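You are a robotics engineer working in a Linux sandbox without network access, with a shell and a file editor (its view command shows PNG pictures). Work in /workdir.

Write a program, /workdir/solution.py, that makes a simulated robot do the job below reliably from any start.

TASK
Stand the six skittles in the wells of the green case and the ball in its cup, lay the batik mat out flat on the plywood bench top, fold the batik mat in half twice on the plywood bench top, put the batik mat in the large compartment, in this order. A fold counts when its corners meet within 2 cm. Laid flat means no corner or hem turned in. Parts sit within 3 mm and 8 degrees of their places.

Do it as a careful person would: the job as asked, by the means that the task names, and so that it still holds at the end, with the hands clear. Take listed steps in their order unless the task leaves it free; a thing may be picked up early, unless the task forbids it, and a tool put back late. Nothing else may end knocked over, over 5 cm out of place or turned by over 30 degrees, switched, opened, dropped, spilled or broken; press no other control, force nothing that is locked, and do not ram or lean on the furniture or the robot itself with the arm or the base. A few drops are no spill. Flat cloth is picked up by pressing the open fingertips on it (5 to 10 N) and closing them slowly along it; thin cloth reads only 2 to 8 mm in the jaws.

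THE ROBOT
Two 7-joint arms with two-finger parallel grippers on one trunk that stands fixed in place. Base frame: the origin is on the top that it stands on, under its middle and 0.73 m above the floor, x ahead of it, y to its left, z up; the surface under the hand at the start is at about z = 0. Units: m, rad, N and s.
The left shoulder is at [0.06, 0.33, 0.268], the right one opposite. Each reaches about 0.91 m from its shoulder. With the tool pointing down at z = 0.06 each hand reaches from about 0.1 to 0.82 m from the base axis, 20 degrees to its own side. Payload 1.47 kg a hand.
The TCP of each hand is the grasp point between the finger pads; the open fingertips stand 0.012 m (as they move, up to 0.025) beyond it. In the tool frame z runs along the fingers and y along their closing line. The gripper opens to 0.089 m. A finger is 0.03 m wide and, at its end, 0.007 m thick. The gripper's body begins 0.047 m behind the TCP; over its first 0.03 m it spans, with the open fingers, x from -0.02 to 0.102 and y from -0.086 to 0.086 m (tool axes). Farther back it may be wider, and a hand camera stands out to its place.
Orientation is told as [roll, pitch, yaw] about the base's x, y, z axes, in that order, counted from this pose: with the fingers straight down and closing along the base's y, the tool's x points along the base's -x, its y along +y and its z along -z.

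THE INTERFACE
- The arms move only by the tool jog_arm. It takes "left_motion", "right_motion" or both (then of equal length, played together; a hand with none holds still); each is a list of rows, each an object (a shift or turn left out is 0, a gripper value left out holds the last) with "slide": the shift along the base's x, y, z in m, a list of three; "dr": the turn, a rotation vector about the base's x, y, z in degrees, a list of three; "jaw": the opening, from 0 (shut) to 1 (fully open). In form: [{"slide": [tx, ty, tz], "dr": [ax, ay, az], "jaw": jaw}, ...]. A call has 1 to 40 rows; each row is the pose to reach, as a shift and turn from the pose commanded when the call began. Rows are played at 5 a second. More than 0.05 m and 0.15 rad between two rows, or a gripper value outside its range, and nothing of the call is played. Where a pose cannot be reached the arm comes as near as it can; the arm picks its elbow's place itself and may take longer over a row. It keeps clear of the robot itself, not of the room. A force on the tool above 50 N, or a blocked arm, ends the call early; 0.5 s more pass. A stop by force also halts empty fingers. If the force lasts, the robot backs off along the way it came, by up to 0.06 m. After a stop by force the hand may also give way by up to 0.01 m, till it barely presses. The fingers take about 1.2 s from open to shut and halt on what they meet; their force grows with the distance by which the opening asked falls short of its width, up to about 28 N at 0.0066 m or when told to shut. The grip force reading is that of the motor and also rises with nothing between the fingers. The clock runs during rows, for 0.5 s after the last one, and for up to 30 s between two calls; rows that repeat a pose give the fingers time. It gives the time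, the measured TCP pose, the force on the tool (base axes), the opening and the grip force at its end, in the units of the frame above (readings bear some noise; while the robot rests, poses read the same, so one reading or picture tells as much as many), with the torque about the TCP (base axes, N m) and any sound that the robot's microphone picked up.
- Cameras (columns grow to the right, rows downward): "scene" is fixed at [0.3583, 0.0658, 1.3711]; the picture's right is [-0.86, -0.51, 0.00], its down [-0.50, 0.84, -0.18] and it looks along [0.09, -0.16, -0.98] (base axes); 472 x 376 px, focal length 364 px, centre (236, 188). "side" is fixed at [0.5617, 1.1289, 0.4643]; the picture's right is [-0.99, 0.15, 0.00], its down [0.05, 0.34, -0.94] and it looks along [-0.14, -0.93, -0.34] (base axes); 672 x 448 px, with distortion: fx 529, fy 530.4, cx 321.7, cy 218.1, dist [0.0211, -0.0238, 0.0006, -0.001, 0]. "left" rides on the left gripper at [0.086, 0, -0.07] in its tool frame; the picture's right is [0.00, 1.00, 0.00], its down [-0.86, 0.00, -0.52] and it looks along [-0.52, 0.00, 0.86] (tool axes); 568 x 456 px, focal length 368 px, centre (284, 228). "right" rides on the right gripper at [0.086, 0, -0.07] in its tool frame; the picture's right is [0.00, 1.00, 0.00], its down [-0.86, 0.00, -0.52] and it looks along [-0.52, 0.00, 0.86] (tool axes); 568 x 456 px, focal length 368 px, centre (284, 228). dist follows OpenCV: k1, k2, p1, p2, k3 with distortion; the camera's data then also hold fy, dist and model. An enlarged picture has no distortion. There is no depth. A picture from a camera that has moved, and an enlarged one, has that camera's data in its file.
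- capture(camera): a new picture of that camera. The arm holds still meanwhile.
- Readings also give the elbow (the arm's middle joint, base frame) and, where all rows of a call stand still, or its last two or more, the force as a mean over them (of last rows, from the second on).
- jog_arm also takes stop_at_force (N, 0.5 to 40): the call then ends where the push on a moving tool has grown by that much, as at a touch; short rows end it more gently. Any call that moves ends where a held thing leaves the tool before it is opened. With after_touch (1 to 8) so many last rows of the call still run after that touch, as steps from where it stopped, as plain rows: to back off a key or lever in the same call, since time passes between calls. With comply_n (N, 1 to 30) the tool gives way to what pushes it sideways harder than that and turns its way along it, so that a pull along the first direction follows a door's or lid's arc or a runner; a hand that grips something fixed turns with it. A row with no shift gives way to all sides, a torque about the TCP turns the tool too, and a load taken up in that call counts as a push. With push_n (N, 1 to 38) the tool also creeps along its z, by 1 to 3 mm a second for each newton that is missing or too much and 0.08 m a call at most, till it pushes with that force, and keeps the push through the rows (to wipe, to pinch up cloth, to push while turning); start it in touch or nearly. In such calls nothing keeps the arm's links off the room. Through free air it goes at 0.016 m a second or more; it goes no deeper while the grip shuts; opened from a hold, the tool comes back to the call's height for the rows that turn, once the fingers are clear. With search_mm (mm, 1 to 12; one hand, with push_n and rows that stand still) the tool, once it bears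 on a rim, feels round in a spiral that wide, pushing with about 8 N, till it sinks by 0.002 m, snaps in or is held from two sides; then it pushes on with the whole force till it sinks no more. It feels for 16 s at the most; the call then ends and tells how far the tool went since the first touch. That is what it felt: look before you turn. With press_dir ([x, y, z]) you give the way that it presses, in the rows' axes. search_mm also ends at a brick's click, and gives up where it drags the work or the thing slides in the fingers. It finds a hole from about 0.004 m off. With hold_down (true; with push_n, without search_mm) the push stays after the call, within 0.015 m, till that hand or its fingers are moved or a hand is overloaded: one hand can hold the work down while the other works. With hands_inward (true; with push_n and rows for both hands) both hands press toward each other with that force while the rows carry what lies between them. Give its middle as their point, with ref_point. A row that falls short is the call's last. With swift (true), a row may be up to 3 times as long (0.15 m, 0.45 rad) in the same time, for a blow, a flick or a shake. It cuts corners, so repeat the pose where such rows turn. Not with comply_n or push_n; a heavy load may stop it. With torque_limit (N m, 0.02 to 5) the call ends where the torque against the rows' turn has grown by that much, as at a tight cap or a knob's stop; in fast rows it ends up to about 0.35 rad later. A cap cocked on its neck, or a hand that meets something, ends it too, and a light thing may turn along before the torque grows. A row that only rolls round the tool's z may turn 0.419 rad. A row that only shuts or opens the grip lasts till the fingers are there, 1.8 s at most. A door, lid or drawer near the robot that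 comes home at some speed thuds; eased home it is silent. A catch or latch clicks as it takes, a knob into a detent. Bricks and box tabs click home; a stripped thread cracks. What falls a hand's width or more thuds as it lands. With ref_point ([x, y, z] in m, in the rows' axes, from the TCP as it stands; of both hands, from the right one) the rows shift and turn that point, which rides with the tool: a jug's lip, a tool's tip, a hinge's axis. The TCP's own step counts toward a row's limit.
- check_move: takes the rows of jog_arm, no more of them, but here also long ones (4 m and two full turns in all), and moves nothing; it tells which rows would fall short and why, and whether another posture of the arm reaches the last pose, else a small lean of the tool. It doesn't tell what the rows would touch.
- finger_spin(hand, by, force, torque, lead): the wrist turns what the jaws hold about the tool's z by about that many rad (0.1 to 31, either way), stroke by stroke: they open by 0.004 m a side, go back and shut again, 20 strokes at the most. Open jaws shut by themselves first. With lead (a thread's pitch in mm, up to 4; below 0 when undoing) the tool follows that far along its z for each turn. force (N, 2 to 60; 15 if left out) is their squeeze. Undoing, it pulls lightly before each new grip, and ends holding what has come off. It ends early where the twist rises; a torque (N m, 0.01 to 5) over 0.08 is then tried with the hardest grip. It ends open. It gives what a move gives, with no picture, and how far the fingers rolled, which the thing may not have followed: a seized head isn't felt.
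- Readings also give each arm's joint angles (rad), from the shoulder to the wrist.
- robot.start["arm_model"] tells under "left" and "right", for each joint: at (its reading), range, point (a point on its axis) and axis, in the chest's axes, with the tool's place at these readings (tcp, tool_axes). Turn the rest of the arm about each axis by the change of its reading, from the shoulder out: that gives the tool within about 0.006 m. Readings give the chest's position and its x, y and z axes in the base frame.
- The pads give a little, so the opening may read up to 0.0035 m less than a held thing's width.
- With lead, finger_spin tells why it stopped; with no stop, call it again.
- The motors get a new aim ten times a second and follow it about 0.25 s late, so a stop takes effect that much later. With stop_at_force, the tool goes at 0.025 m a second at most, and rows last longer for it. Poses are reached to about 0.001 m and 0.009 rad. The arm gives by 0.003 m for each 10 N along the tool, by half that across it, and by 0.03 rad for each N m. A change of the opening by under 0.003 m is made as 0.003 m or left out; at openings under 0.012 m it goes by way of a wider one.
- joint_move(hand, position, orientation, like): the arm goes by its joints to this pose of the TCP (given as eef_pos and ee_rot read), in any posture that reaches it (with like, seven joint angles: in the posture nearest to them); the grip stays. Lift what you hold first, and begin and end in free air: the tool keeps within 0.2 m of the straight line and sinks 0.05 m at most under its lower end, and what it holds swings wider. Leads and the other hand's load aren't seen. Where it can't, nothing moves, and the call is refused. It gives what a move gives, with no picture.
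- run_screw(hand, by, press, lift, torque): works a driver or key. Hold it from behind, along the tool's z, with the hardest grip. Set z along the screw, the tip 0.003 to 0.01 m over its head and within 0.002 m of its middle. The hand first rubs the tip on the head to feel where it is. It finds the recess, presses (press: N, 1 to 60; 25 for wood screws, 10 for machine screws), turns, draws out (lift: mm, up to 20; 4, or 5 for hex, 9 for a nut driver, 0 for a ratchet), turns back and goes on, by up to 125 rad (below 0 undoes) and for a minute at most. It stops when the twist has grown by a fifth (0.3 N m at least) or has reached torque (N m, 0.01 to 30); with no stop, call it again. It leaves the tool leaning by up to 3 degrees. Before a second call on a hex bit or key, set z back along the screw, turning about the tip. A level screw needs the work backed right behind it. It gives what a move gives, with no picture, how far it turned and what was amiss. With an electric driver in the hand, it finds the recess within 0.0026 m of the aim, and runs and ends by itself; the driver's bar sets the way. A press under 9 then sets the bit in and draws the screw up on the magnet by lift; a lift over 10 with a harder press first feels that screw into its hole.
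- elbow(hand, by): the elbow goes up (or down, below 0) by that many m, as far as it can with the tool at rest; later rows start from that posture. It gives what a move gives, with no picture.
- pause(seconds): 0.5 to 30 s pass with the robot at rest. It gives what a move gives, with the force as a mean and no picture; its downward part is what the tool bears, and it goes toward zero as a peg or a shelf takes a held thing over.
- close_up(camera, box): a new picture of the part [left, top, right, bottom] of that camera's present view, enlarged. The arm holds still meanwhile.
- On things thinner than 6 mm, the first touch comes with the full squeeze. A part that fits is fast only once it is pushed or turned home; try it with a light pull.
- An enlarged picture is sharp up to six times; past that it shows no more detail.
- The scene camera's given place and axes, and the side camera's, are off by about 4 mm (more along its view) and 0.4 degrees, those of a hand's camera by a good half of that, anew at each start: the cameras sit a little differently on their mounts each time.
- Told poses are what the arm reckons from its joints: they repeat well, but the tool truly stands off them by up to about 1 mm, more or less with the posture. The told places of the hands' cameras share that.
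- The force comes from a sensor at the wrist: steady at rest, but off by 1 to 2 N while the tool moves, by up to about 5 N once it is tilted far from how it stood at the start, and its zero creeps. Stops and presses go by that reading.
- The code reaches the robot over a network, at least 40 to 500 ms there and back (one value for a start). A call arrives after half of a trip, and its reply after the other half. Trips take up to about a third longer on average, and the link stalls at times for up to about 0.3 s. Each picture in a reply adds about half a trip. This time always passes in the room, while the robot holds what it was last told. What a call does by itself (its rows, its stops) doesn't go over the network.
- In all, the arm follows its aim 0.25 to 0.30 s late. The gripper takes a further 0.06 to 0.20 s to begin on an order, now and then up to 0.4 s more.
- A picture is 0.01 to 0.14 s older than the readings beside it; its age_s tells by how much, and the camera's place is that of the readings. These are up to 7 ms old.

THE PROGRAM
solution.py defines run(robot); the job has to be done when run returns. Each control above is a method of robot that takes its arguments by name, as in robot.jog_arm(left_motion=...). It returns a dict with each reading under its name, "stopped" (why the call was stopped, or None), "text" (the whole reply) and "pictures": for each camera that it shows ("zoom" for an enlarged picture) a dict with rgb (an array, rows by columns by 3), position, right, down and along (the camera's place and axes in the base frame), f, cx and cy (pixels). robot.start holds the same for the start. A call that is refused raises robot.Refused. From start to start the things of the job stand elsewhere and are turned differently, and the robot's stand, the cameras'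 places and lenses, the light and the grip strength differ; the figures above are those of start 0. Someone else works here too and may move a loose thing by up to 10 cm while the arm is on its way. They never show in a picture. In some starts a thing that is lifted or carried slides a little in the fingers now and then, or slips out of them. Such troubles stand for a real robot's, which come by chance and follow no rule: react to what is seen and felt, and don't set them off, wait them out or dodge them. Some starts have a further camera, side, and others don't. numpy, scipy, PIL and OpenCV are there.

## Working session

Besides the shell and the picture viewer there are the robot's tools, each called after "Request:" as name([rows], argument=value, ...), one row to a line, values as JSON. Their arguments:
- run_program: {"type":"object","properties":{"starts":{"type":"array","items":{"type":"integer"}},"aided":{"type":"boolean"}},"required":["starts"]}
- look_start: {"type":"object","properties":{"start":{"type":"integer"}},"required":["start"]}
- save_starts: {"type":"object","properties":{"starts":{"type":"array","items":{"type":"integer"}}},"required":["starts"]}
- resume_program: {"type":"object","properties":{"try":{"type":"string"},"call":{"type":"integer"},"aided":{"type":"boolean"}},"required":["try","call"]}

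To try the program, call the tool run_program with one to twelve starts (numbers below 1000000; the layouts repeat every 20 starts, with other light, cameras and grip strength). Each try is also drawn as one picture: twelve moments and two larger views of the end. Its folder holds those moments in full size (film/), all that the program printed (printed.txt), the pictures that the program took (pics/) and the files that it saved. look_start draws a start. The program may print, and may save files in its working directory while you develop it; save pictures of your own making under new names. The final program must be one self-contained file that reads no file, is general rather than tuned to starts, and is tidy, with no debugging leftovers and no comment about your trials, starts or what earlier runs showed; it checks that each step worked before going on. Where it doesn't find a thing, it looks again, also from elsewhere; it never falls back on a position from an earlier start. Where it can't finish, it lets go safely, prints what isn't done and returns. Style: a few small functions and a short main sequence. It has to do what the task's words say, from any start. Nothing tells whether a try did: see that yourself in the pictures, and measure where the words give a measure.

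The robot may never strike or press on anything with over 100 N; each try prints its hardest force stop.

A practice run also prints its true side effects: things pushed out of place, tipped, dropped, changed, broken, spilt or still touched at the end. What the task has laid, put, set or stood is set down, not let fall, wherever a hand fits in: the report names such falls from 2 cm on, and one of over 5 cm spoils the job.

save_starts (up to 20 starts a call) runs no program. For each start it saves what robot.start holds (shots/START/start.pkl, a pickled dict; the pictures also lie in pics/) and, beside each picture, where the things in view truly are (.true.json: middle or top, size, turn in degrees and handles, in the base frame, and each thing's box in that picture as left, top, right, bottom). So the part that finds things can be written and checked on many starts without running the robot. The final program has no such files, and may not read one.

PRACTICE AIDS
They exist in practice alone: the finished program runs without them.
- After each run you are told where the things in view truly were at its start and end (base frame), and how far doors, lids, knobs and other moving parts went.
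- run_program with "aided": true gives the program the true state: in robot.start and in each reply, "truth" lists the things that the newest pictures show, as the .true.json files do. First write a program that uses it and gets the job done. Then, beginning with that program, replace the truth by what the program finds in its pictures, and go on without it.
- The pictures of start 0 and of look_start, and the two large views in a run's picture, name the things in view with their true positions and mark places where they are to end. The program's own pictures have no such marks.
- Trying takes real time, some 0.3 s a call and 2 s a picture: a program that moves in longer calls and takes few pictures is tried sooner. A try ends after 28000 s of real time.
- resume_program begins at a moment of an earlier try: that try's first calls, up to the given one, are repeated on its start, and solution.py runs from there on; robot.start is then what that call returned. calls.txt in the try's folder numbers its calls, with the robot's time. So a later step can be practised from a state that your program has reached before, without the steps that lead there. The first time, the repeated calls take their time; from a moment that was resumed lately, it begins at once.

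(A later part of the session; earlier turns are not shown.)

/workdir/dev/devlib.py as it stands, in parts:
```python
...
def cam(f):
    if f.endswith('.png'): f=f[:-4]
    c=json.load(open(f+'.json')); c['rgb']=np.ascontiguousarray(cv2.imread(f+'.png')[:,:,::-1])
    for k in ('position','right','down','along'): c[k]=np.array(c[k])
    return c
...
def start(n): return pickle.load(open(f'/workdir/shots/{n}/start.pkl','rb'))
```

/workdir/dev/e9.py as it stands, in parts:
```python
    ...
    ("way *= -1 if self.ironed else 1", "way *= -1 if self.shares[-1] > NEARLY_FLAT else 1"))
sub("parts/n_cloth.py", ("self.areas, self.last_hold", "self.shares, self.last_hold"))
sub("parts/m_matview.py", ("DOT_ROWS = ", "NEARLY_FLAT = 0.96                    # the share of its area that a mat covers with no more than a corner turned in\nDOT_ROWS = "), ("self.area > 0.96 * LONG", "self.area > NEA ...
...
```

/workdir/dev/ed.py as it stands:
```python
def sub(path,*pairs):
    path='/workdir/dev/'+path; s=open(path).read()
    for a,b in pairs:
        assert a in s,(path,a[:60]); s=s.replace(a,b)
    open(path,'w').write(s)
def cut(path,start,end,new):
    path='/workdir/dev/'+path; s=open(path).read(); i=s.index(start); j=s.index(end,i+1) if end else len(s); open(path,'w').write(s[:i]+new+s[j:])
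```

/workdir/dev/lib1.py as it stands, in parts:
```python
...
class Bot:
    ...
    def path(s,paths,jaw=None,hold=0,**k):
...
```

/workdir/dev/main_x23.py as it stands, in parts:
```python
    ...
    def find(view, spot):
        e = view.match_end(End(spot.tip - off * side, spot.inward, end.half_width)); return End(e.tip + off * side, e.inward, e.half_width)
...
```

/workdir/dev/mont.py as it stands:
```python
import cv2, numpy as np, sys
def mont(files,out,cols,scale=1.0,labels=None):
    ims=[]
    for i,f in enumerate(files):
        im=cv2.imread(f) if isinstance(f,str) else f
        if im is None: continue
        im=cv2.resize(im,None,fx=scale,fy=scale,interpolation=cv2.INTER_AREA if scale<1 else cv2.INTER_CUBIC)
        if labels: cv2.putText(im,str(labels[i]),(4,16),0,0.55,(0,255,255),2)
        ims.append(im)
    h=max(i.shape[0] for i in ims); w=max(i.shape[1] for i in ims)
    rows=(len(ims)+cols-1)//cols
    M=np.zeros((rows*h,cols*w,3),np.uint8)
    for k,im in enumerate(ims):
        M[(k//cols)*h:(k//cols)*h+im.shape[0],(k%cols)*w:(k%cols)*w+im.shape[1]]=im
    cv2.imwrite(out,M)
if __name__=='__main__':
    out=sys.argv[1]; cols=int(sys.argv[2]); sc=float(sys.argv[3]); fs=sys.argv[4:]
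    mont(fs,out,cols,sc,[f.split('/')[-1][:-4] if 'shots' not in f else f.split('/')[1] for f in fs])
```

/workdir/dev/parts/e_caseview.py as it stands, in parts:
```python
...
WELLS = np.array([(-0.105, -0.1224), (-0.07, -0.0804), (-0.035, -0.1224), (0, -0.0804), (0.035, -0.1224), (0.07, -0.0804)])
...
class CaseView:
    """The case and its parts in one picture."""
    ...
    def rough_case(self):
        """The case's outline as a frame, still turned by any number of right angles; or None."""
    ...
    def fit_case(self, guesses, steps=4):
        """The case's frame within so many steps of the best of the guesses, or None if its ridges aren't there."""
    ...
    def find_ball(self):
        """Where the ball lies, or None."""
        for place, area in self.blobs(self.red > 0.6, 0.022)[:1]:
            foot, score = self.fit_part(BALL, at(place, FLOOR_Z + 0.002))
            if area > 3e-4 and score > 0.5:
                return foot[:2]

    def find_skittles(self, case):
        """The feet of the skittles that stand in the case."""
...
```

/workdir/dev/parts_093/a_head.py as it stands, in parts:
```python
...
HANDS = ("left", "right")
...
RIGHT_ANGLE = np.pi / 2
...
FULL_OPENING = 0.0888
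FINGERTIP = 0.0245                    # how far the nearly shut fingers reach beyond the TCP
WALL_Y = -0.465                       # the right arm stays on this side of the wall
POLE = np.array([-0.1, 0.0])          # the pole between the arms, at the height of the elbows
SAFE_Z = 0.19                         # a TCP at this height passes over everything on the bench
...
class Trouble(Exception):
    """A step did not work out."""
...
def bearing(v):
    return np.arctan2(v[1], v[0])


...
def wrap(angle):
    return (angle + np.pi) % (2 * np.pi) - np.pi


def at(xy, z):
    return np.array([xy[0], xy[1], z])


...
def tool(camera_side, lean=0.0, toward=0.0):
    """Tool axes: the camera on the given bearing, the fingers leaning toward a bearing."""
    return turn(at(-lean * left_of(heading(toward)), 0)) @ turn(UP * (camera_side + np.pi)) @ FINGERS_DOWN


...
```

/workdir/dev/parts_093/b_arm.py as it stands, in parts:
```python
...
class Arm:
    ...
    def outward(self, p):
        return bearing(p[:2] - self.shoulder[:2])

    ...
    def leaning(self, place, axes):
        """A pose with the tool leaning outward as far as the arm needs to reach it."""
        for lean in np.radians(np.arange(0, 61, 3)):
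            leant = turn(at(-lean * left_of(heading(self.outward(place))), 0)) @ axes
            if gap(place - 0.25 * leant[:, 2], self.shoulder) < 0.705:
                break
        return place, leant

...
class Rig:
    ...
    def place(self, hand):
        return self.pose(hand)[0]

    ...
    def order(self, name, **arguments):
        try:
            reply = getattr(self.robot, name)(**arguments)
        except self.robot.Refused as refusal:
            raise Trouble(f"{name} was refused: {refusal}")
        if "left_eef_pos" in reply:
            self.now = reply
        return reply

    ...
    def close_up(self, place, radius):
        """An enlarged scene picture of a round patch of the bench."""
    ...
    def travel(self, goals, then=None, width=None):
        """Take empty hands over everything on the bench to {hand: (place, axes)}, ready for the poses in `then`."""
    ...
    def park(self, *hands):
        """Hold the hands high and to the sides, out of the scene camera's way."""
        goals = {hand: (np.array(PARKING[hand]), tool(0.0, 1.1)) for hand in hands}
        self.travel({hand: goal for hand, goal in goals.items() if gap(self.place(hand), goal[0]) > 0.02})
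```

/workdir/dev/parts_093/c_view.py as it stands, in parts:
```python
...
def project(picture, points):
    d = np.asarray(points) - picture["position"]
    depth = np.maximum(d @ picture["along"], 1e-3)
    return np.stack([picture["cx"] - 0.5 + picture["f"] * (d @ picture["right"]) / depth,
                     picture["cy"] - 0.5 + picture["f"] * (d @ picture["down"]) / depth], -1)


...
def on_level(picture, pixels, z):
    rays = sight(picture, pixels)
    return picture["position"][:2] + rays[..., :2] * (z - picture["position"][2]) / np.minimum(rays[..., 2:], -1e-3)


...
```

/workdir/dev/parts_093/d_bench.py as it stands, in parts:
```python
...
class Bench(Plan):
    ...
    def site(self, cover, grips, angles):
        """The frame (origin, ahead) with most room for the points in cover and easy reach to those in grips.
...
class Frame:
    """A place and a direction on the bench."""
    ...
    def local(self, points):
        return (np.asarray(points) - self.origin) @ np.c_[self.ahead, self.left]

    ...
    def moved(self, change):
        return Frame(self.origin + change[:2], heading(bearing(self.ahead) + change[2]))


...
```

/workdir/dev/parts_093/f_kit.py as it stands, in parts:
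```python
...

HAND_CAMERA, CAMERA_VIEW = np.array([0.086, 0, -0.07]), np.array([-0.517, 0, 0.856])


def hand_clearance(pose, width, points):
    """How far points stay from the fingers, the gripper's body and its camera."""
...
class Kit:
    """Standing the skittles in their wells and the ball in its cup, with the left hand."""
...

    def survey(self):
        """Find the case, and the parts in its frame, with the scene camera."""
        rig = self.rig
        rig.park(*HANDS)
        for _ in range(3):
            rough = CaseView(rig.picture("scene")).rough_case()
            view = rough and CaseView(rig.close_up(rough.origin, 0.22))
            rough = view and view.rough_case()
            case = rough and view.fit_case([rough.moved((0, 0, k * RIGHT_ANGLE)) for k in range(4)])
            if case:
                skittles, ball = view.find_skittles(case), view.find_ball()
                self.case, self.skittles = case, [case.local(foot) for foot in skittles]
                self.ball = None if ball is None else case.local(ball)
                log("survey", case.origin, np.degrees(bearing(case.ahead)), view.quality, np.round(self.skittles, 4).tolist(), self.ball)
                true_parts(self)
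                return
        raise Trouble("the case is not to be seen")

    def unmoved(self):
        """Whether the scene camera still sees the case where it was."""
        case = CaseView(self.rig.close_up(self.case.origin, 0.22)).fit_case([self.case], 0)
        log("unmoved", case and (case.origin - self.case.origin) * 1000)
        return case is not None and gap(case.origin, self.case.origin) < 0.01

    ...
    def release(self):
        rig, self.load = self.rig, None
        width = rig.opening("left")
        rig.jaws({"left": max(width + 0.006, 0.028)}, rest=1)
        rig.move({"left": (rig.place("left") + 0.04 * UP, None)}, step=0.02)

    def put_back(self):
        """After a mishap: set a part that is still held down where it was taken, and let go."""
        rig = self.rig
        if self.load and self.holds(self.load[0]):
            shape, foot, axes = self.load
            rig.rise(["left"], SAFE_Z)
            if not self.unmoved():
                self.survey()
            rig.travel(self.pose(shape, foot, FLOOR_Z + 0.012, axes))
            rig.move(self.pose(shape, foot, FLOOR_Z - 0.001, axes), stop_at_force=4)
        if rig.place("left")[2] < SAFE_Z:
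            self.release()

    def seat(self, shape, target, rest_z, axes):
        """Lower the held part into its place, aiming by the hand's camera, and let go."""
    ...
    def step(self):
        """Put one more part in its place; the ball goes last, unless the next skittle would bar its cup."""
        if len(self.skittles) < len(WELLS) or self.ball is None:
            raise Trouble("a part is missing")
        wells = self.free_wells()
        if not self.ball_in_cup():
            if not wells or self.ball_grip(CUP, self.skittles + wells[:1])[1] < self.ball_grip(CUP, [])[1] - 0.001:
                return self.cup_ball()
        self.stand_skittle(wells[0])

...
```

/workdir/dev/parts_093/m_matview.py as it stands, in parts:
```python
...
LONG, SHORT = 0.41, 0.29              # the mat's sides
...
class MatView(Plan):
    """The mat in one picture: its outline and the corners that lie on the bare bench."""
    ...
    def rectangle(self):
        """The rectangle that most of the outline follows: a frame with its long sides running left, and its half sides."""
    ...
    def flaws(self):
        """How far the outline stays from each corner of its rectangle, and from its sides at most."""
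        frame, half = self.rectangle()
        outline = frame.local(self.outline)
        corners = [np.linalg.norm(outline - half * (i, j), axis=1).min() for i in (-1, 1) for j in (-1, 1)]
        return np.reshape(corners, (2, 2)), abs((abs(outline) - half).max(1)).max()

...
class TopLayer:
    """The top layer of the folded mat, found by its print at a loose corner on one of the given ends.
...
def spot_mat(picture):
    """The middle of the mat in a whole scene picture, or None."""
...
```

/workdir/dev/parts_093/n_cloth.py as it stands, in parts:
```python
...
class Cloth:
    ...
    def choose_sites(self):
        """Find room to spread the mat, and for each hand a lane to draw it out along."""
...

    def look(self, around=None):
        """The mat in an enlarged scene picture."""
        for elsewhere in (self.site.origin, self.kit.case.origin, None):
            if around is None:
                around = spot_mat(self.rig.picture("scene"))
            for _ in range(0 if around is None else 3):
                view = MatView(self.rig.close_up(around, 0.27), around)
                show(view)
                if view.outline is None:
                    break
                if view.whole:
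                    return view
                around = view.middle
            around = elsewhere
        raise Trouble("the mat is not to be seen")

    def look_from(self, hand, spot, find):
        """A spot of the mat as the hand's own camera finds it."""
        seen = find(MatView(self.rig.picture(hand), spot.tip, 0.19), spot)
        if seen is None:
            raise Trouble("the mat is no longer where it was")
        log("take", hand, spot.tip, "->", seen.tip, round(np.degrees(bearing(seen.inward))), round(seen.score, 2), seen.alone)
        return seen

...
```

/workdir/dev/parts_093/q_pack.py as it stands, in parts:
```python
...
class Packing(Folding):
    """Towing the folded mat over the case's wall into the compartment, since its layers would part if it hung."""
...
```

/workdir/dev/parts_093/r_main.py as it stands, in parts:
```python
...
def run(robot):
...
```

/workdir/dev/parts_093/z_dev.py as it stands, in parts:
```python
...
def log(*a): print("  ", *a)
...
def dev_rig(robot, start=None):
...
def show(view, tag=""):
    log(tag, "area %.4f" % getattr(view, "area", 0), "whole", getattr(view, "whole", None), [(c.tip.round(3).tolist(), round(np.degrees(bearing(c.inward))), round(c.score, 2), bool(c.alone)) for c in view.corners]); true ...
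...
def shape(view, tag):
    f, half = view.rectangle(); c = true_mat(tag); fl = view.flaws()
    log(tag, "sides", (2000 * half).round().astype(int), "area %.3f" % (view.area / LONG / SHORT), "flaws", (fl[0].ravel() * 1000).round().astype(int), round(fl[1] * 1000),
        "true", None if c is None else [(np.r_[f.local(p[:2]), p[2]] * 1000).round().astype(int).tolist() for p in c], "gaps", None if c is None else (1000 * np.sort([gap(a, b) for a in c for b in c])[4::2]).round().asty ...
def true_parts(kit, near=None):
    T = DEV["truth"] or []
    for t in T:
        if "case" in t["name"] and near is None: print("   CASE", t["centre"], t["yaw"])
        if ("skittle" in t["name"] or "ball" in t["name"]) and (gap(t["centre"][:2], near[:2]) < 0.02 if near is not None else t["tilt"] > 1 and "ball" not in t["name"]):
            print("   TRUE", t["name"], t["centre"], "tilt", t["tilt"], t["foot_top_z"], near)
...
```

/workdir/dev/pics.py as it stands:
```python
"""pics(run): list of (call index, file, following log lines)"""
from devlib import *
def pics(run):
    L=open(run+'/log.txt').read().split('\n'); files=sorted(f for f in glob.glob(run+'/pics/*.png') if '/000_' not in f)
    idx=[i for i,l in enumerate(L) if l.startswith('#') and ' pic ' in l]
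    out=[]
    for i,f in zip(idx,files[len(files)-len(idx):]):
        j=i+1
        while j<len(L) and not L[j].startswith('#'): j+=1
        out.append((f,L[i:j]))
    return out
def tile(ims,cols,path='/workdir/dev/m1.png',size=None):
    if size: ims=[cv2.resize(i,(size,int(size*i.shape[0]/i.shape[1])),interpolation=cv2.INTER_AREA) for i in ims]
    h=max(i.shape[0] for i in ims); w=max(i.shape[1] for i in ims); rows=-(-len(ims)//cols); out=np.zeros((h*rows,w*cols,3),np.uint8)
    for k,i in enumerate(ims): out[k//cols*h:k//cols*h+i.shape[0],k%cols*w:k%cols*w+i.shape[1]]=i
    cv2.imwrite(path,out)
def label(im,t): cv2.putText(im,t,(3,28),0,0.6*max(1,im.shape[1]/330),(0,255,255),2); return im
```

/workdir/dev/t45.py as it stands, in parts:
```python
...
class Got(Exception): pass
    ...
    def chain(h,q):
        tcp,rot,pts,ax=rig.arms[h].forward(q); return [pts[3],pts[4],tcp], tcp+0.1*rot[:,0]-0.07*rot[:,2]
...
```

```bash
cd /workdir; ls runs/093_start208/pics/*.png | tail -16 | xargs -n1 basename | tr '\n' ' '; tail -18 runs/093_start208/calls.txt | tr '\n' ';'; cat > dev/t59.py <<'E'
import sys,re; sys.path.insert(0,'/workdir/dev')
from pics import *
import devlib; devlib.__dict__['log']=lambda *a:None
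fs=sorted(glob.glob('/workdir/runs/093_start208/pics/*.png'))[-12:]
ims=[]
for f in fs:
    p=cam(f); im=cv2.imread(f)
    if 'zoom' in f:
        c=on_level(p,np.array([p['cx'],p['cy']])*0+np.array(im.shape[1::-1])/2,0); v=MatView(p,c)
        print(f[-14:],c,None if v.outline is None else (v.area,v.whole,v.middle))
        if v.outline is not None: cv2.polylines(im,[project(p,np.c_[v.outline,np.zeros(len(v.outline))]).astype(np.int32)],True,(0,255,0),2)
    elif 'scene' in f: print(f[-14:],spot_mat(p))
    ims.append(label(cv2.resize(im,(400,320)),f[-13:-4]))
tile(ims,4)
E
python3 dev/t59.py
```

```text
223_left.png 224_right.png 246_scene.png 247_zoom.png 248_scene.png 251_left.png 260_zoom.png 263_right.png 281_scene.png 282_zoom.png 283_zoom.png 284_zoom.png 285_zoom.png 286_zoom.png 287_zoom.png 288_zoom.png 233 492.5 s jog_arm;234 493.8 s jog_arm;235 495.3 s elbow;236 498.0 s jog_arm;237 500.6 s jog_arm;238 505.8 s jog_arm;239 508.2 s jog_arm;240 510.0 s jog_arm;241 514.1 s joint_move;242 517.0 s joint_move;243 517.5 s capture;244 518.7 s close_up;245 519.5 s close_up;246 520.3 s close_up;247 521.1 s close_up;248 521.8 s close_up;249 522.6 s close_up;250 523.4 s close_up;/248_scene.png [ 0.4864 -0.0956]
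s/260_zoom.png [0.3671 0.0121] (np.float64(0.045641999999999995), True, array([0.402 , 0.0198]))
/281_scene.png [ 0.3883 -0.1134]
s/282_zoom.png [ 0.375  -0.1106] (np.float64(0.059774999999999995), False, array([ 0.3775, -0.1235]))
s/283_zoom.png [ 0.3643 -0.1206] (np.float64(0.059881), False, array([ 0.3773, -0.1233]))
s/284_zoom.png [ 0.3643 -0.1206] (np.float64(0.059874), False, array([ 0.3773, -0.1234]))
s/285_zoom.png [ 0.4163 -0.0602] (np.float64(0.059403), False, array([ 0.3785, -0.1244]))
s/286_zoom.png [ 0.3633 -0.1222] (np.float64(0.059843), False, array([ 0.3773, -0.1234]))
s/287_zoom.png [ 0.3643 -0.1206] (np.float64(0.059875), False, array([ 0.3772, -0.1234]))
s/288_zoom.png [0.7194 0.1775] None
```

View /workdir/dev/m1.png

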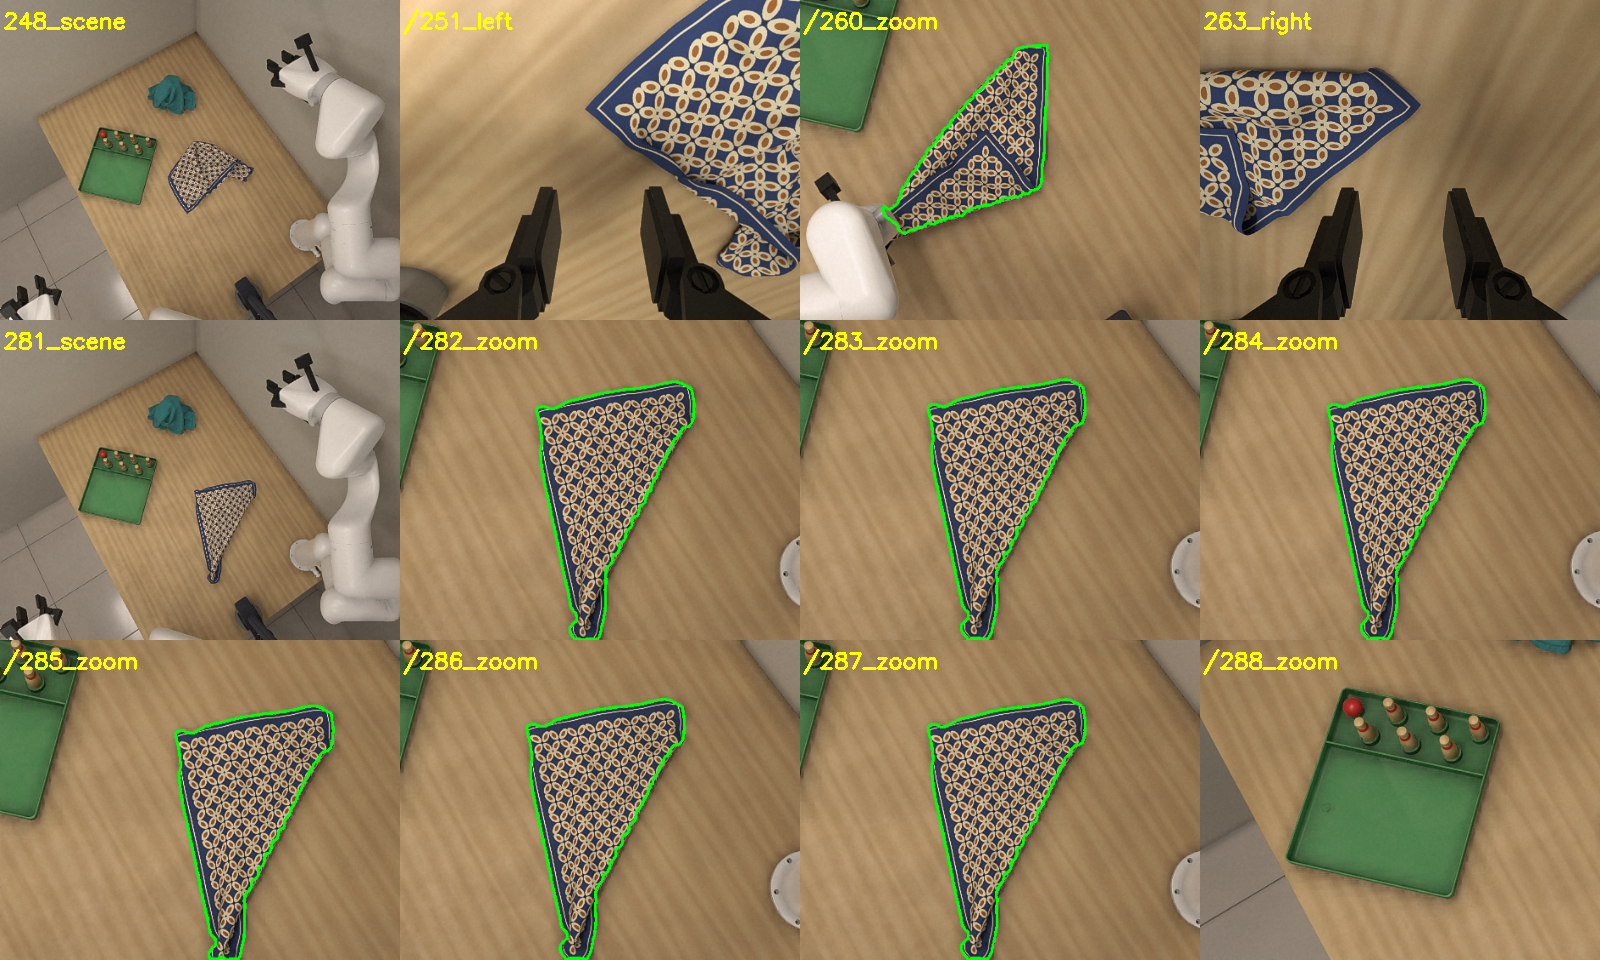

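```bash
cd /workdir/dev; cat > /tmp/e4.py <<'E'
import sys; sys.path.insert(0,'.')
from ed import *
P='parts/'
sub(P+'n_cloth.py',
('''            for _ in range(0 if around is None else 3):
                view = MatView(self.rig.close_up(around, 0.27), around)
''','''            for radius in () if around is None else (0.27, 0.28, 0.33):
                view = MatView(self.rig.close_up(around, radius), around)
'''),
('''                around = view.middle
''','''                around = np.array(cv2.minEnclosingCircle(np.float32(view.outline * 1000))[0]) / 1000
'''))
E
python3 /tmp/e4.py; cat > t60.py <<'E'
import sys,re; sys.path.insert(0,'/workdir/dev')
from pics import *
import devlib; devlib.__dict__['log']=lambda *a:None
from multiprocessing import Pool
def crop(p,v,w,l):
    fr,h=v.rectangle(); fr=Frame(fr.origin,fr.ahead*np.sign(fr.ahead[0]))
    a,b=np.meshgrid(np.arange(w,-w,-0.001),np.arange(l,-l,-0.001),indexing='ij')
    uv=project(p,np.c_[fr.origin+a.reshape(-1,1)*fr.ahead+b.reshape(-1,1)*fr.left,np.zeros(a.size)]).reshape(*a.shape,2).astype(np.float32)
    return cv2.remap(p['rgb'][:,:,::-1].copy(),uv[...,0],uv[...,1],cv2.INTER_CUBIC)
def one(run):
    fs=sorted(glob.glob(run+'/pics/*.png')); seq=[]; last={}
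    for a,f in zip(fs,fs[1:]):
        if not(a.endswith('scene.png') and f.endswith('zoom.png')): continue
        p=cam(f); c=on_level(p,np.array(p['rgb'].shape[1::-1])/2,0); v=MatView(p,c)
        if v.outline is None or not v.whole: continue
        s=v.area/LONG/SHORT; fl=v.flaws(); h=v.rectangle()[1]*2000; k='%.2f'%s
        if s>0.96: k='S%d/%d'%(fl[0].max()*1000,fl[1]*1000); last['S']=(p,v,k)
        elif 0.47<s<0.55 and fl[1]<0.02 and h[1]>390:
            k='F'+'/'.join('%d'%(1000*np.hypot(*TopLayer(v,[e]).slip)) for e in (1,-1)); last['F']=(p,v,k)
        elif 0.23<s<0.3 and fl[1]<0.02 and 'F' in last:
            t=TopLayer(v); green=(v.u[ndimage.binary_dilation(v.mask,iterations=8)&~ndimage.binary_dilation(v.mask,iterations=4)]>0.25).mean()>0.5
            k='PG'[not green]+'%d'%(1000*np.hypot(*t.slip))+'h'*int(t.hidden>2); last[k[0]]=(p,v,k)
        if not seq or seq[-1]!=k: seq.append(k)
    im=np.zeros((330+180+180,460,3),np.uint8)
    for k,(w,l,y,x) in dict(S=(.165,.23,0,0),F=(.09,.23,330,0),G=(.09,.115,510,0),P=(.09,.115,510,230)).items():
        if k in last: c=crop(*last[k][:2],w,l)[:int(w*2000),:int(l*2000)]; im[y:y+c.shape[0],x:x+c.shape[1]]=c
    return run[-3:]+': '+' '.join(seq),label(im,'              '+run[-3:])
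runs=[r for r in sorted(glob.glob(f'/workdir/runs/{sys.argv[1]}_*')) if len(sys.argv)<3 or r[-3:] in sys.argv[2:]]
R=Pool(2).map(one,runs)
for t,_ in R: print(t)
tile([i for _,i in R],6,size=330)
E
time python3 t60.py 093
```

```text
200: 0.23 0.44 0.60 S3/7 S3/6 F2/0 G6 G5 P18 P9 P10
201: 0.27 0.36 0.87 S9/9 S8/8 F2/9 G9h G11 P10
202: 0.23 0.56 0.72 S13/9 S10/8 0.92 S9/6 S3/3 F4/3 G6 G5 P24 P8 P9
203: 0.22 0.29 0.43 0.71 0.95 0.88 S11/8 S12/9 S11/9 S27/21 0.90 S4/7 S2/3 F1/3 G39h G6 P21 P9
204: 0.21 0.38 0.65 0.67 S24/18 0.91 0.95 S10/17 S2/7 F3/2 G6 G3 P18 P11 P10 P9
205: 0.27 0.54 0.82 S10/8 S4/4 F1/0 G12 G11 P16 P11 P9
206: 0.24 0.23 0.30 0.68 S4/14 S4/11 F1/4 G3 G4 P19 P12 P9 P8 P9
207: 0.21 0.45 0.46 0.81 S3/6 S1/3 F4/0 G17h G4 P13 P10
208: 0.20 0.35 0.45 0.51
209: 0.21 0.40 0.85 0.93 S33/28 S3/9 0.83 S3/8 S1/4 F3/3 G5 G2 P17 P9 P10
210: 0.22 0.50 0.66 0.60 0.93 S2/5 S2/4 F1/5 G8h G1 P24 P13 P7 P8
211: 0.20 0.29 0.47 0.80 0.79 0.84 S5/12 S4/6 F1/5 G9 G6 P20 P11
real	0m17.439s
user	0m29.259s
sys	0m2.378s
```

View /workdir/dev/m1.png

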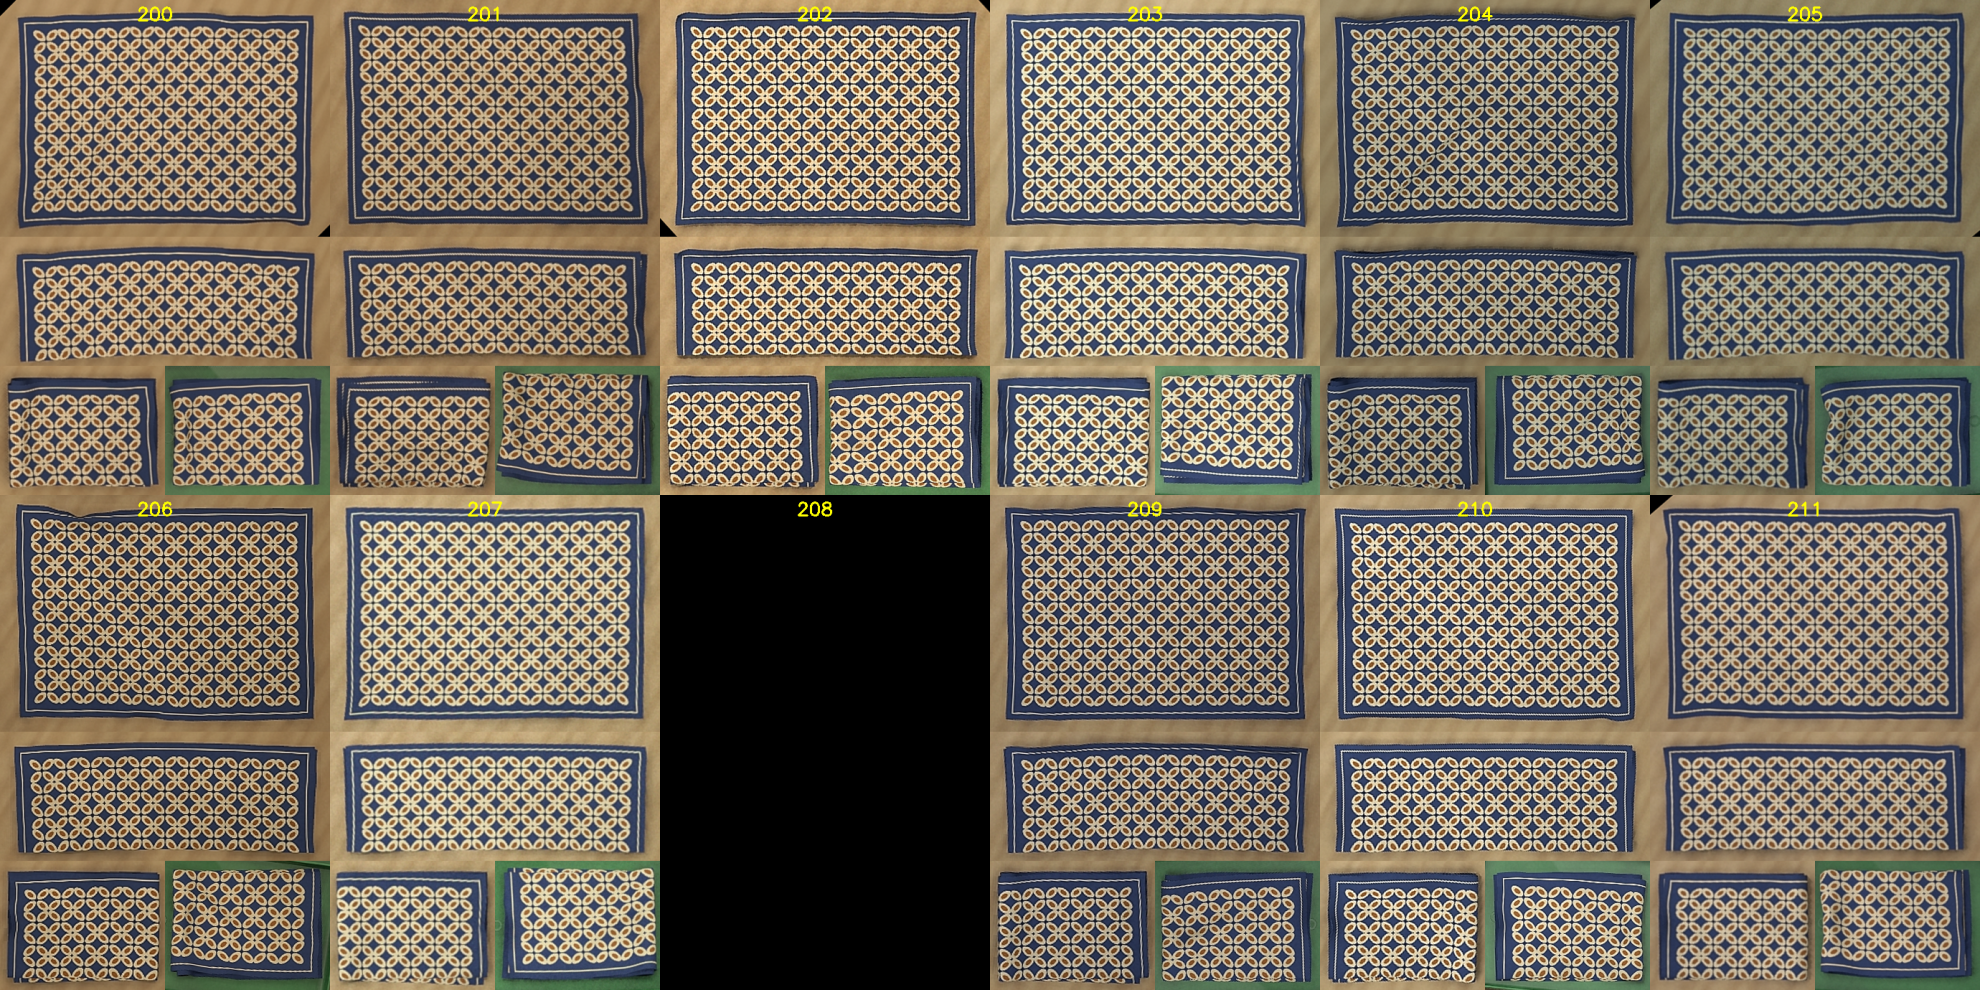

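```bash
cd /workdir; head -12 runs/093_start207/calls.txt | tr '\n' ';'; echo; ls runs/093_start210 ; head -c 600 runs/093_start210/printed.txt; grep -n -i 'refus' runs/093_start2*/calls.txt | head; grep -h -B3 -A6 refused runs/08[19]*/log.txt | sed 's/ F\[[^]]*\]//g' | cut -c1-130 | head -50
```

```text
1 5.2 s joint_move;2 9.5 s joint_move;3 9.7 s capture;4 10.1 s close_up;5 13.1 s joint_move;6 14.3 s jog_arm;7 14.5 s capture;8 16.6 s jog_arm;9 20.1 s joint_move;10 21.2 s jog_arm;11 21.5 s capture;12 23.4 s jog_arm;
calls.txt
film
film.png
pics
printed.txt
solution.py
Looking again, since joint_move was refused: it found no way there; nothing moved.
Looking again, since joint_move was refused: it found no way there; nothing moved.
Done: the skittles, the ball and the folded mat are in the case.
```

```bash
cd /workdir; cat > /tmp/t61.py <<'E'
import sys,re; sys.path.insert(0,'/workdir/dev')
from pics import *
fs=sorted(glob.glob('/workdir/runs/093_start210/pics/*.png'))
print(' '.join(f.split('/')[-1][:-4].replace('scene','s').replace('zoom','z').replace('left','L').replace('right','R') for f in fs[45:]))
s=start(7); print(s['right_eef_pos'],s['left_eef_pos'],s['right_joint angles'])
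E
python3 /tmp/t61.py; awk '{print $1":"substr($4,1,3)}' runs/093_start210/calls.txt | sed -n '150,400p' | tr '\n' ' ' | sed 's/[0-9]*:jog //g'
```

```text
196_s 197_z 198_s 203_L 204_R 239_s 240_z 241_s 249_s 250_z 251_s 259_s 260_z 261_s 264_R 277_z 280_L 301_s 302_z 303_s 308_L 309_R 331_s 332_z 333_s 338_L 339_R 363_s 364_z 365_s 394_s 395_z 400_L 401_R 419_s 420_z 423_R 430_R 432_z 434_R 438_z 440_z 442_z 444_z 446_z 448_z 453_s 454_z 496_s 497_z 498_s 499_z 502_L 509_z 514_s 515_z 524_s 525_z 534_s 535_z 536_s 537_z 538_s 539_z
[0.462, -0.0242, 0.2933] [0.5049, 0.433, 0.2382] [0.51, 0.089, 0.147, 1.749, -0.012, 1.304, -2.482]
150:elb 158:elb 160:elb 164:joi 165:joi 166:cap 167:clo 168:cap 170:joi 171:joi 173:cap 174:cap 176:elb 184:elb 188:elb 190:elb 192:elb 195:elb 197:elb 201:elb 203:joi 204:joi 205:cap 206:clo 207:cap 209:joi 211:joi 212:joi 213:cap 214:clo 215:cap 217:joi 219:joi 220:joi 221:cap 222:clo 223:cap 224:joi 226:cap 228:elb 236:elb 238:clo 239:joi 241:cap 251:elb 256:elb 258:joi 259:joi 260:cap 261:clo 262:cap 264:joi 265:joi 267:cap 268:cap 278:elb 281:elb 286:joi 287:joi 288:cap 289:clo 290:cap 292:joi 293:joi 295:cap 296:cap 298:elb 303:elb 305:elb 310:elb 315:elb 317:joi 318:joi 319:cap 320:clo 321:cap 322:joi 328:joi 335:joi 337:elb 341:elb 343:elb 345:elb 347:joi 348:joi 349:cap 350:clo 352:joi 353:joi 355:cap 356:cap 359:elb 366:pau 371:joi 372:joi 373:cap 374:clo 375:joi 377:cap 384:cap 386:clo 388:cap 390:elb 392:clo 394:clo 396:clo 398:clo 400:clo 
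```

```bash
cd /workdir/dev; cat > /tmp/e5.py <<'E'
import sys; sys.path.insert(0,'.')
from ed import *
P='parts/'
sub(P+'f_kit.py',('''HAND_CAMERA, CAMERA_VIEW = np.array([0.086, 0, -0.07]), np.array([-0.517, 0, 0.856])


''',''))
sub(P+'a_head.py',('WALL_Y = -0.465 ','HAND_CAMERA, CAMERA_VIEW = np.array([0.086, 0, -0.07]), np.array([-0.517, 0, 0.856])\nWALL_Y = -0.465 '))
open(P+'b_arm.py','a').write('''
    def overview(self, place=(0.55, 0.05)):
        """A picture from the left hand's camera high over a place, for what the scene camera doesn't show."""
        arm = self.arms["left"]
        axes = tool(arm.outward(place), 0.35, arm.outward(place))
        self.travel({"left": arm.leaning(at(place, 0.55) - axes @ HAND_CAMERA, axes)}, width=FULL_OPENING)
        picture = self.picture("left")
        self.park("left")
        return picture
''')
cut(P+'f_kit.py','    def survey(self):','    def unmoved(self):','''    def find(self, picture):
        """Find the case in a picture, and the parts in its frame; tells whether the case was there."""
        view = CaseView(picture)
        rough = view.rough_case()
        case = rough and view.fit_case([rough.moved((0, 0, k * RIGHT_ANGLE)) for k in range(4)])
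        if case:
            skittles, ball = view.find_skittles(case), view.find_ball()
            self.case, self.skittles = case, [case.local(foot) for foot in skittles]
            self.ball = None if ball is None else case.local(ball)
            log("survey", case.origin, np.degrees(bearing(case.ahead)), view.quality, np.round(self.skittles, 4).tolist(), self.ball)
            true_parts(self)
        return bool(case)

    def complete(self):
        return len(self.skittles) >= len(WELLS) and self.ball is not None

    def survey(self):
        """Look at the case with the scene camera; while anything is missing, once more and then from the hand."""
        rig = self.rig
        rig.park(*HANDS)
        for _ in range(2):
            rough = CaseView(rig.picture("scene")).rough_case()
            seen = rough and self.find(rig.close_up(rough.origin, 0.22))
            if seen and (self.load or self.complete()):
                return
        if not self.load:
            seen = self.find(rig.overview(rough.origin) if rough else rig.overview()) or seen
        if not seen:
            raise Trouble("the case is not to be seen")

''')
sub(P+'f_kit.py',('        if len(self.skittles) < len(WELLS) or self.ball is None:\n','        if not self.complete():\n'),
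('''        if rig.place("left")[2] < SAFE_Z:
            self.release()
''','''        if rig.place("left")[2] < SAFE_Z:
            self.release()
        self.load = None
'''))
cut(P+'n_cloth.py','    def look(self, around=None):','    def look_from(self','''    def look_near(self, around):
        """The mat in an enlarged scene picture, aimed anew and widened till all of it shows; None if it isn't there."""
        for radius in (0.27, 0.28, 0.33):
            view = MatView(self.rig.close_up(around, radius), around)
            show(view)
            if view.outline is None:
                return None
            if view.whole:
                break
            around = np.array(cv2.minEnclosingCircle(np.float32(view.outline * 1000))[0]) / 1000
        return view

    def look(self, around=None):
        """Find the mat with the scene camera, or else with a free hand's."""
        if around is None:
            around = spot_mat(self.rig.picture("scene"))
        places = [place for place in (around, self.site.origin, self.kit.case.origin) if place is not None]
        views = itertools.chain(map(self.look_near, places), (MatView(self.rig.overview(p), p) for p in places if not self.held))
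        for view in views:
            if view and view.outline is not None:
                return view
        raise Trouble("the mat is not to be seen")

''')
E
python3 /tmp/e5.py; cd ..; grep -n -A3 'def cut' dev/ed.py; cat > dev/main_x34.py <<'E'
def work(robot):
    rig = dev_rig(robot); kit = Kit(rig); kit.survey(); a = (kit.case, len(kit.skittles), kit.ball); out = []
    for p in (rig.overview(a[0].origin), rig.overview()):
        ok = kit.find(p); out.append((ok, (1000 * (kit.case.origin - a[0].origin)).round(), round(np.degrees(wrap(bearing(kit.case.ahead) - bearing(a[0].ahead))), 1), len(kit.skittles), kit.ball is not None))
    mat = Packing(rig, kit); mat.choose_sites(); v = mat.look()
    mat.look_near = lambda around: None
    w = mat.look(); out.append((v.area, w.area, w.middle - v.middle, w.whole))
    w = MatView(rig.overview(mat.site.origin), mat.site.origin); out.append(w.outline is not None and w.middle - v.middle)
    return out
E
dev/mk.sh dev/main_x34.py
```

```text
6:def cut(path,start,end,new):
7-    path='/workdir/dev/'+path; s=open(path).read(); i=s.index(start); j=s.index(end,i+1) if end else len(s); open(path,'w').write(s[:i]+new+s[j:])
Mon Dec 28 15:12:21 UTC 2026
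```

Request:
run_program(starts=[0,1,7], aided=true)

```text
start 0: the program ran to its end; ended at 40 s after 24 calls; force stops 0; side effects: none; picture: runs/094_start0/film.png
truly, at the start (base frame, m): green game case middle [0.752, 0.179, 0.012], turned 23.0 degrees; red ball middle [0.829, 0.266, 0.02], turned 23.0 degrees; wooden skittle middle [0.667, 0.149, 0.041], turned 23.0 degrees; wooden skittle middle [0.727, 0.18, 0.041], turned 23.0 degrees; wooden skittle middle [0.792, 0.201, 0.041], turned 23.0 degrees; wooden skittle middle [0.636, 0.234, 0.041], turned 23.0 degrees; wooden skittle middle [0.701, 0.255, 0.041], turned 23.0 degrees; wooden skittle middle [0.762, 0.286, 0.041], turned 23.0 degrees; batik mat middle [0.32, 0.183, 0.023], its own corners [[0.356, 0.086, 0.001], [0.202, 0.17, 0.005], [0.237, 0.152, 0.013], [0.426, 0.185, 0.001]], 24% lying open; plywood bench top top [0.546, -0.058, 0.0], turned -180.0 degrees; large compartment top [0.733, 0.224, 0.004], turned 23.0 degrees
truly, at the end (base frame, m): green game case middle [0.752, 0.179, 0.012], turned 23.0 degrees; red ball middle [0.829, 0.266, 0.02], turned 23.0 degrees; wooden skittle middle [0.667, 0.149, 0.041], turned 23.0 degrees; wooden skittle middle [0.727, 0.18, 0.041], turned 23.0 degrees; wooden skittle middle [0.792, 0.201, 0.041], turned 23.0 degrees; wooden skittle middle [0.636, 0.234, 0.041], turned 23.0 degrees; wooden skittle middle [0.701, 0.255, 0.041], turned 23.0 degrees; wooden skittle middle [0.762, 0.286, 0.041], turned 23.0 degrees; batik mat middle [0.32, 0.183, 0.023], its own corners [[0.356, 0.086, 0.001], [0.202, 0.17, 0.005], [0.237, 0.152, 0.013], [0.426, 0.185, 0.001]], 24% lying open; plywood bench top top [0.546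, -0.058, 0.0], turned -180.0 degrees; large compartment top [0.733, 0.224, 0.004], turned 23.0 degrees
[(True, array([8., 3.]), np.float64(-0.2), 6, True), (True, array([7., 1.]), np.float64(-0.1), 6, True), (np.float64(0.028291), np.float64(0.028125999999999998), array([0.008, 0.001]), True), array([0.005, 0.012])]

start 1: the program ran to its end; ended at 35 s after 24 calls; force stops 0; side effects: none; picture: runs/094_start1/film.png
truly, at the start (base frame, m): green game case middle [0.67, 0.118, 0.012], turned -121.0 degrees; red ball middle [0.659, 0.002, 0.02], turned -121.0 degrees; wooden skittle middle [0.721, 0.193, 0.041], turned -121.0 degrees; wooden skittle middle [0.69, 0.132, 0.041], turned -121.0 degrees; wooden skittle middle [0.651, 0.076, 0.041], turned -121.0 degrees; wooden skittle middle [0.795, 0.142, 0.041], turned -121.0 degrees; wooden skittle middle [0.756, 0.086, 0.041], turned -121.0 degrees; wooden skittle middle [0.725, 0.025, 0.041], turned -121.0 degrees; batik mat middle [0.402, 0.193, 0.02], its own corners [[0.424, 0.097, 0.001], [0.299, 0.166, 0.007], [0.273, 0.288, 0.001], [0.489, 0.212, 0.003]], 28% lying open; plywood bench top top [0.546, -0.058, 0.0], turned -180.0 degrees; large compartment top [0.712, 0.093, 0.004], turned -121.0 degrees
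truly, at the end (base frame, m): green game case middle [0.67, 0.118, 0.012], turned -121.0 degrees; red ball middle [0.659, 0.002, 0.02], turned -121.0 degrees; wooden skittle middle [0.721, 0.193, 0.041], turned -121.0 degrees; wooden skittle middle [0.69, 0.132, 0.041], turned -121.0 degrees; wooden skittle middle [0.651, 0.076, 0.041], turned -121.0 degrees; wooden skittle middle [0.795, 0.142, 0.041], turned -121.0 degrees; wooden skittle middle [0.756, 0.086, 0.041], turned -121.0 degrees; wooden skittle middle [0.725, 0.025, 0.041], turned -121.0 degrees; batik mat middle [0.402, 0.193, 0.02], its own corners [[0.424, 0.097, 0.001], [0.299, 0.166, 0.007], [0.273, 0.288, 0.001], [0.489, 0.212, 0.003]], 28% lying open; plywood bench top top [0.546, -0.058, 0.0], turned -180.0 degrees; large compartment top [0.712, 0.093, 0.004], turned -121.0 degrees
[(True, array([ 4., -1.]), np.float64(0.6), 6, True), (True, array([ 3., -2.]), np.float64(0.5), 6, True), (np.float64(0.032186), np.float64(0.032593), array([ 0.003, -0.005]), True), array([ 0.009, -0.04 ])]

start 7: the program ran to its end; ended at 36 s after 24 calls; force stops 0; side effects: none; picture: runs/094_start7/film.png
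truly, at the start (base frame, m): green game case middle [0.729, 0.181, 0.012], turned 165.0 degrees; red ball middle [0.615, 0.159, 0.02], turned 165.0 degrees; wooden skittle middle [0.815, 0.154, 0.041], turned 165.0 degrees; wooden skittle middle [0.748, 0.166, 0.041], turned 165.0 degrees; wooden skittle middle [0.683, 0.188, 0.041], turned 165.0 degrees; wooden skittle middle [0.788, 0.068, 0.041], turned 165.0 degrees; wooden skittle middle [0.723, 0.09, 0.041], turned 165.0 degrees; wooden skittle middle [0.656, 0.102, 0.041], turned 165.0 degrees; batik mat middle [0.335, 0.125, 0.023], its own corners [[0.357, 0.07, 0.001], [0.234, 0.123, 0.002], [0.301, 0.097, 0.042], [0.459, 0.107, 0.003]], 22% lying open; plywood bench top top [0.546, -0.058, 0.0], turned -180.0 degrees; large compartment top [0.717, 0.134, 0.004], turned 165.0 degrees
truly, at the end (base frame, m): green game case middle [0.729, 0.181, 0.012], turned 165.0 degrees; red ball middle [0.615, 0.159, 0.02], turned 165.0 degrees; wooden skittle middle [0.815, 0.154, 0.041], turned 165.0 degrees; wooden skittle middle [0.748, 0.166, 0.041], turned 165.0 degrees; wooden skittle middle [0.683, 0.188, 0.041], turned 165.0 degrees; wooden skittle middle [0.788, 0.068, 0.041], turned 165.0 degrees; wooden skittle middle [0.723, 0.09, 0.041], turned 165.0 degrees; wooden skittle middle [0.656, 0.102, 0.041], turned 165.0 degrees; batik mat middle [0.335, 0.125, 0.023], its own corners [[0.357, 0.07, 0.001], [0.234, 0.123, 0.002], [0.301, 0.097, 0.042], [0.459, 0.107, 0.003]], 22% lying open; plywood bench top top [0.546, -0.058, 0.0], turned -180.0 degrees; large compartment top [0.717, 0.134, 0.004], turned 165.0 degrees
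[(True, array([-5., -5.]), np.float64(-0.2), 6, True), (True, array([-5., -5.]), np.float64(-0.1), 5, True), (np.float64(0.025106), np.float64(0.02597), array([-0.005, -0.005]), True), array([-0.006,  0.006])]
```

```bash
cd /workdir; for f in runs/089*/log.txt; do echo "${f:14:3} $(grep 'step0 sides' $f | tail -1 | grep -o 'true.*\]\] ' | grep -o ', [0-9]*\]' | tr -d ',]\n') | $(grep -m1 'step1 sides' $f | grep -o 'true.*\]\] ') | $(grep -m1 'step2 sides' $f | grep -o 'true.*\]\] ') | $(grep 'step3 sides' $f | tail -1| grep -o 'true.*\]\] '| grep -o ', [0-9]*\]' | tr -d ',]\n')"; done | sed 's/true //g; s/, /,/g'
```

```text
152  3 9 4 1 | [[67,210,1],[62,-208,1],[67,-209,6],[70,203,1]]  | [[70,-97,13],[65,-97,1],[68,-99,2],[73,-100,13]]  |  17 5 6 17
153  1 1 1 1 | [[73,209,3],[67,-205,2],[64,-211,1],[67,208,1]]  | [[75,96,3],[74,104,6],[71,101,12],[69,95,1]]  |  7 11 16 5
154  1 1 1 4 | [[75,210,3],[73,-206,2],[71,-207,1],[71,212,1]]  | [[73,-101,9],[77,-97,3],[74,-97,1],[74,-97,10]]  |  12 7 6 15
155  9 6 8 1 | [[61,208,1],[62,-210,1],[66,-208,10],[67,202,1]]  | [[64,-101,12],[61,-98,1],[64,-97,4],[68,-104,12]]  |  17 5 8 17
156  1 1 5 18 | [[64,-212,1],[66,206,2],[71,211,5],[63,-198,20]]  | [[75,100,9],[70,95,1],[75,100,3],[73,106,3]]  |  15 6 9 9
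157  1 1 1 19 |  |  | 
158  1 1 1 1 | [[68,214,2],[69,-203,1],[43,-214,3],[65,203,1]]  | [[62,105,3],[78,96,7],[48,98,10],[59,93,1]]  | 
159  11 1 10 6 | [[69,211,1],[66,-206,2],[71,-207,10],[74,204,7]]  | [[73,-94,13],[67,-97,1],[72,-97,3],[75,-98,3]]  |  18 5 7 8
160  8 14 9 1 | [[70,-207,13],[69,210,11],[69,211,1],[68,-206,4]]  | [[41,123,6],[53,99,2],[50,101,1],[80,94,1]]  |  5 32 14 7
162  2 7 10 18 | [[66,211,4],[68,-206,1],[72,-207,10],[62,199,23]]  | [[70,-97,9],[68,-98,1],[73,-99,2],[72,-101,3]]  |  14 5 6 8
163  1 13 1 1 | [[67,206,7],[68,-206,15],[67,-208,2],[54,205,13]]  | [[69,-104,13],[75,-100,8],[71,-100,1],[64,-101,13]]  |  21 13 6 19
164  1 1 1 1 | [[71,205,2],[67,-209,2],[65,-211,1],[67,207,1]]  | [[72,95,3],[76,101,9],[72,96,10],[69,95,1]]  |  7 13 15 6
```

```bash
cd /workdir; python3 dev/final.py; cp -r dev/parts dev/parts_095; cp solution.py dev/solution_095.py; awk 'length>130{print FILENAME": "FNR": "length}' solution.py; grep -n '#' solution.py | grep -v -- '# ----' | cut -c1-150
```

```text
unused defs ['run']
once []
unused local closing {'width'}
undefined {'cv2', 'np', 'ndimage', 'contextlib', 'optimize', 'itertools', 'Rotation'}
1893 lines; longest 137 []
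solution.py: 573: 136
solution.py: 787: 134
solution.py: 809: 133
solution.py: 1015: 133
solution.py: 1389: 133
solution.py: 1432: 133
solution.py: 1571: 133
solution.py: 1668: 132
solution.py: 1785: 131
solution.py: 1786: 134
solution.py: 1797: 137
20:FINGERTIP = 0.0245                    # how far the nearly shut fingers reach beyond the TCP
22:WALL_Y = -0.465                       # the right arm stays on this side of the wall
23:POLE = np.array([-0.1, 0.0])          # the pole between the arms, at the height of the elbows
24:SAFE_Z = 0.19                         # a TCP at this height passes over everything on the bench
911:LONG, SHORT = 0.41, 0.29              # the mat's sides
912:NEARLY_FLAT = 0.96                    # the share of its area that a mat covers with no more than a corner turned in
913:DOT_ROWS = 0.0161                     # from one lengthwise row of the print's dots to the next
1211:TOUCH_Z = 0.026                       # height of the TCP when the shut fingertips are on the bench
1212:CREASE = 0.0055                       # what each half of the twice folded mat loses to the round of its crease
1213:UNROLL_Z = 0.06                       # a hem that is let go this high unrolls and falls flat
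1730:TOUCH_N = 3                           # this light a touch draws the top layer along and leaves the rest
1731:TRAIL = 0.14                          # the towed mat swings in behind the hand like a trailer of this length
```

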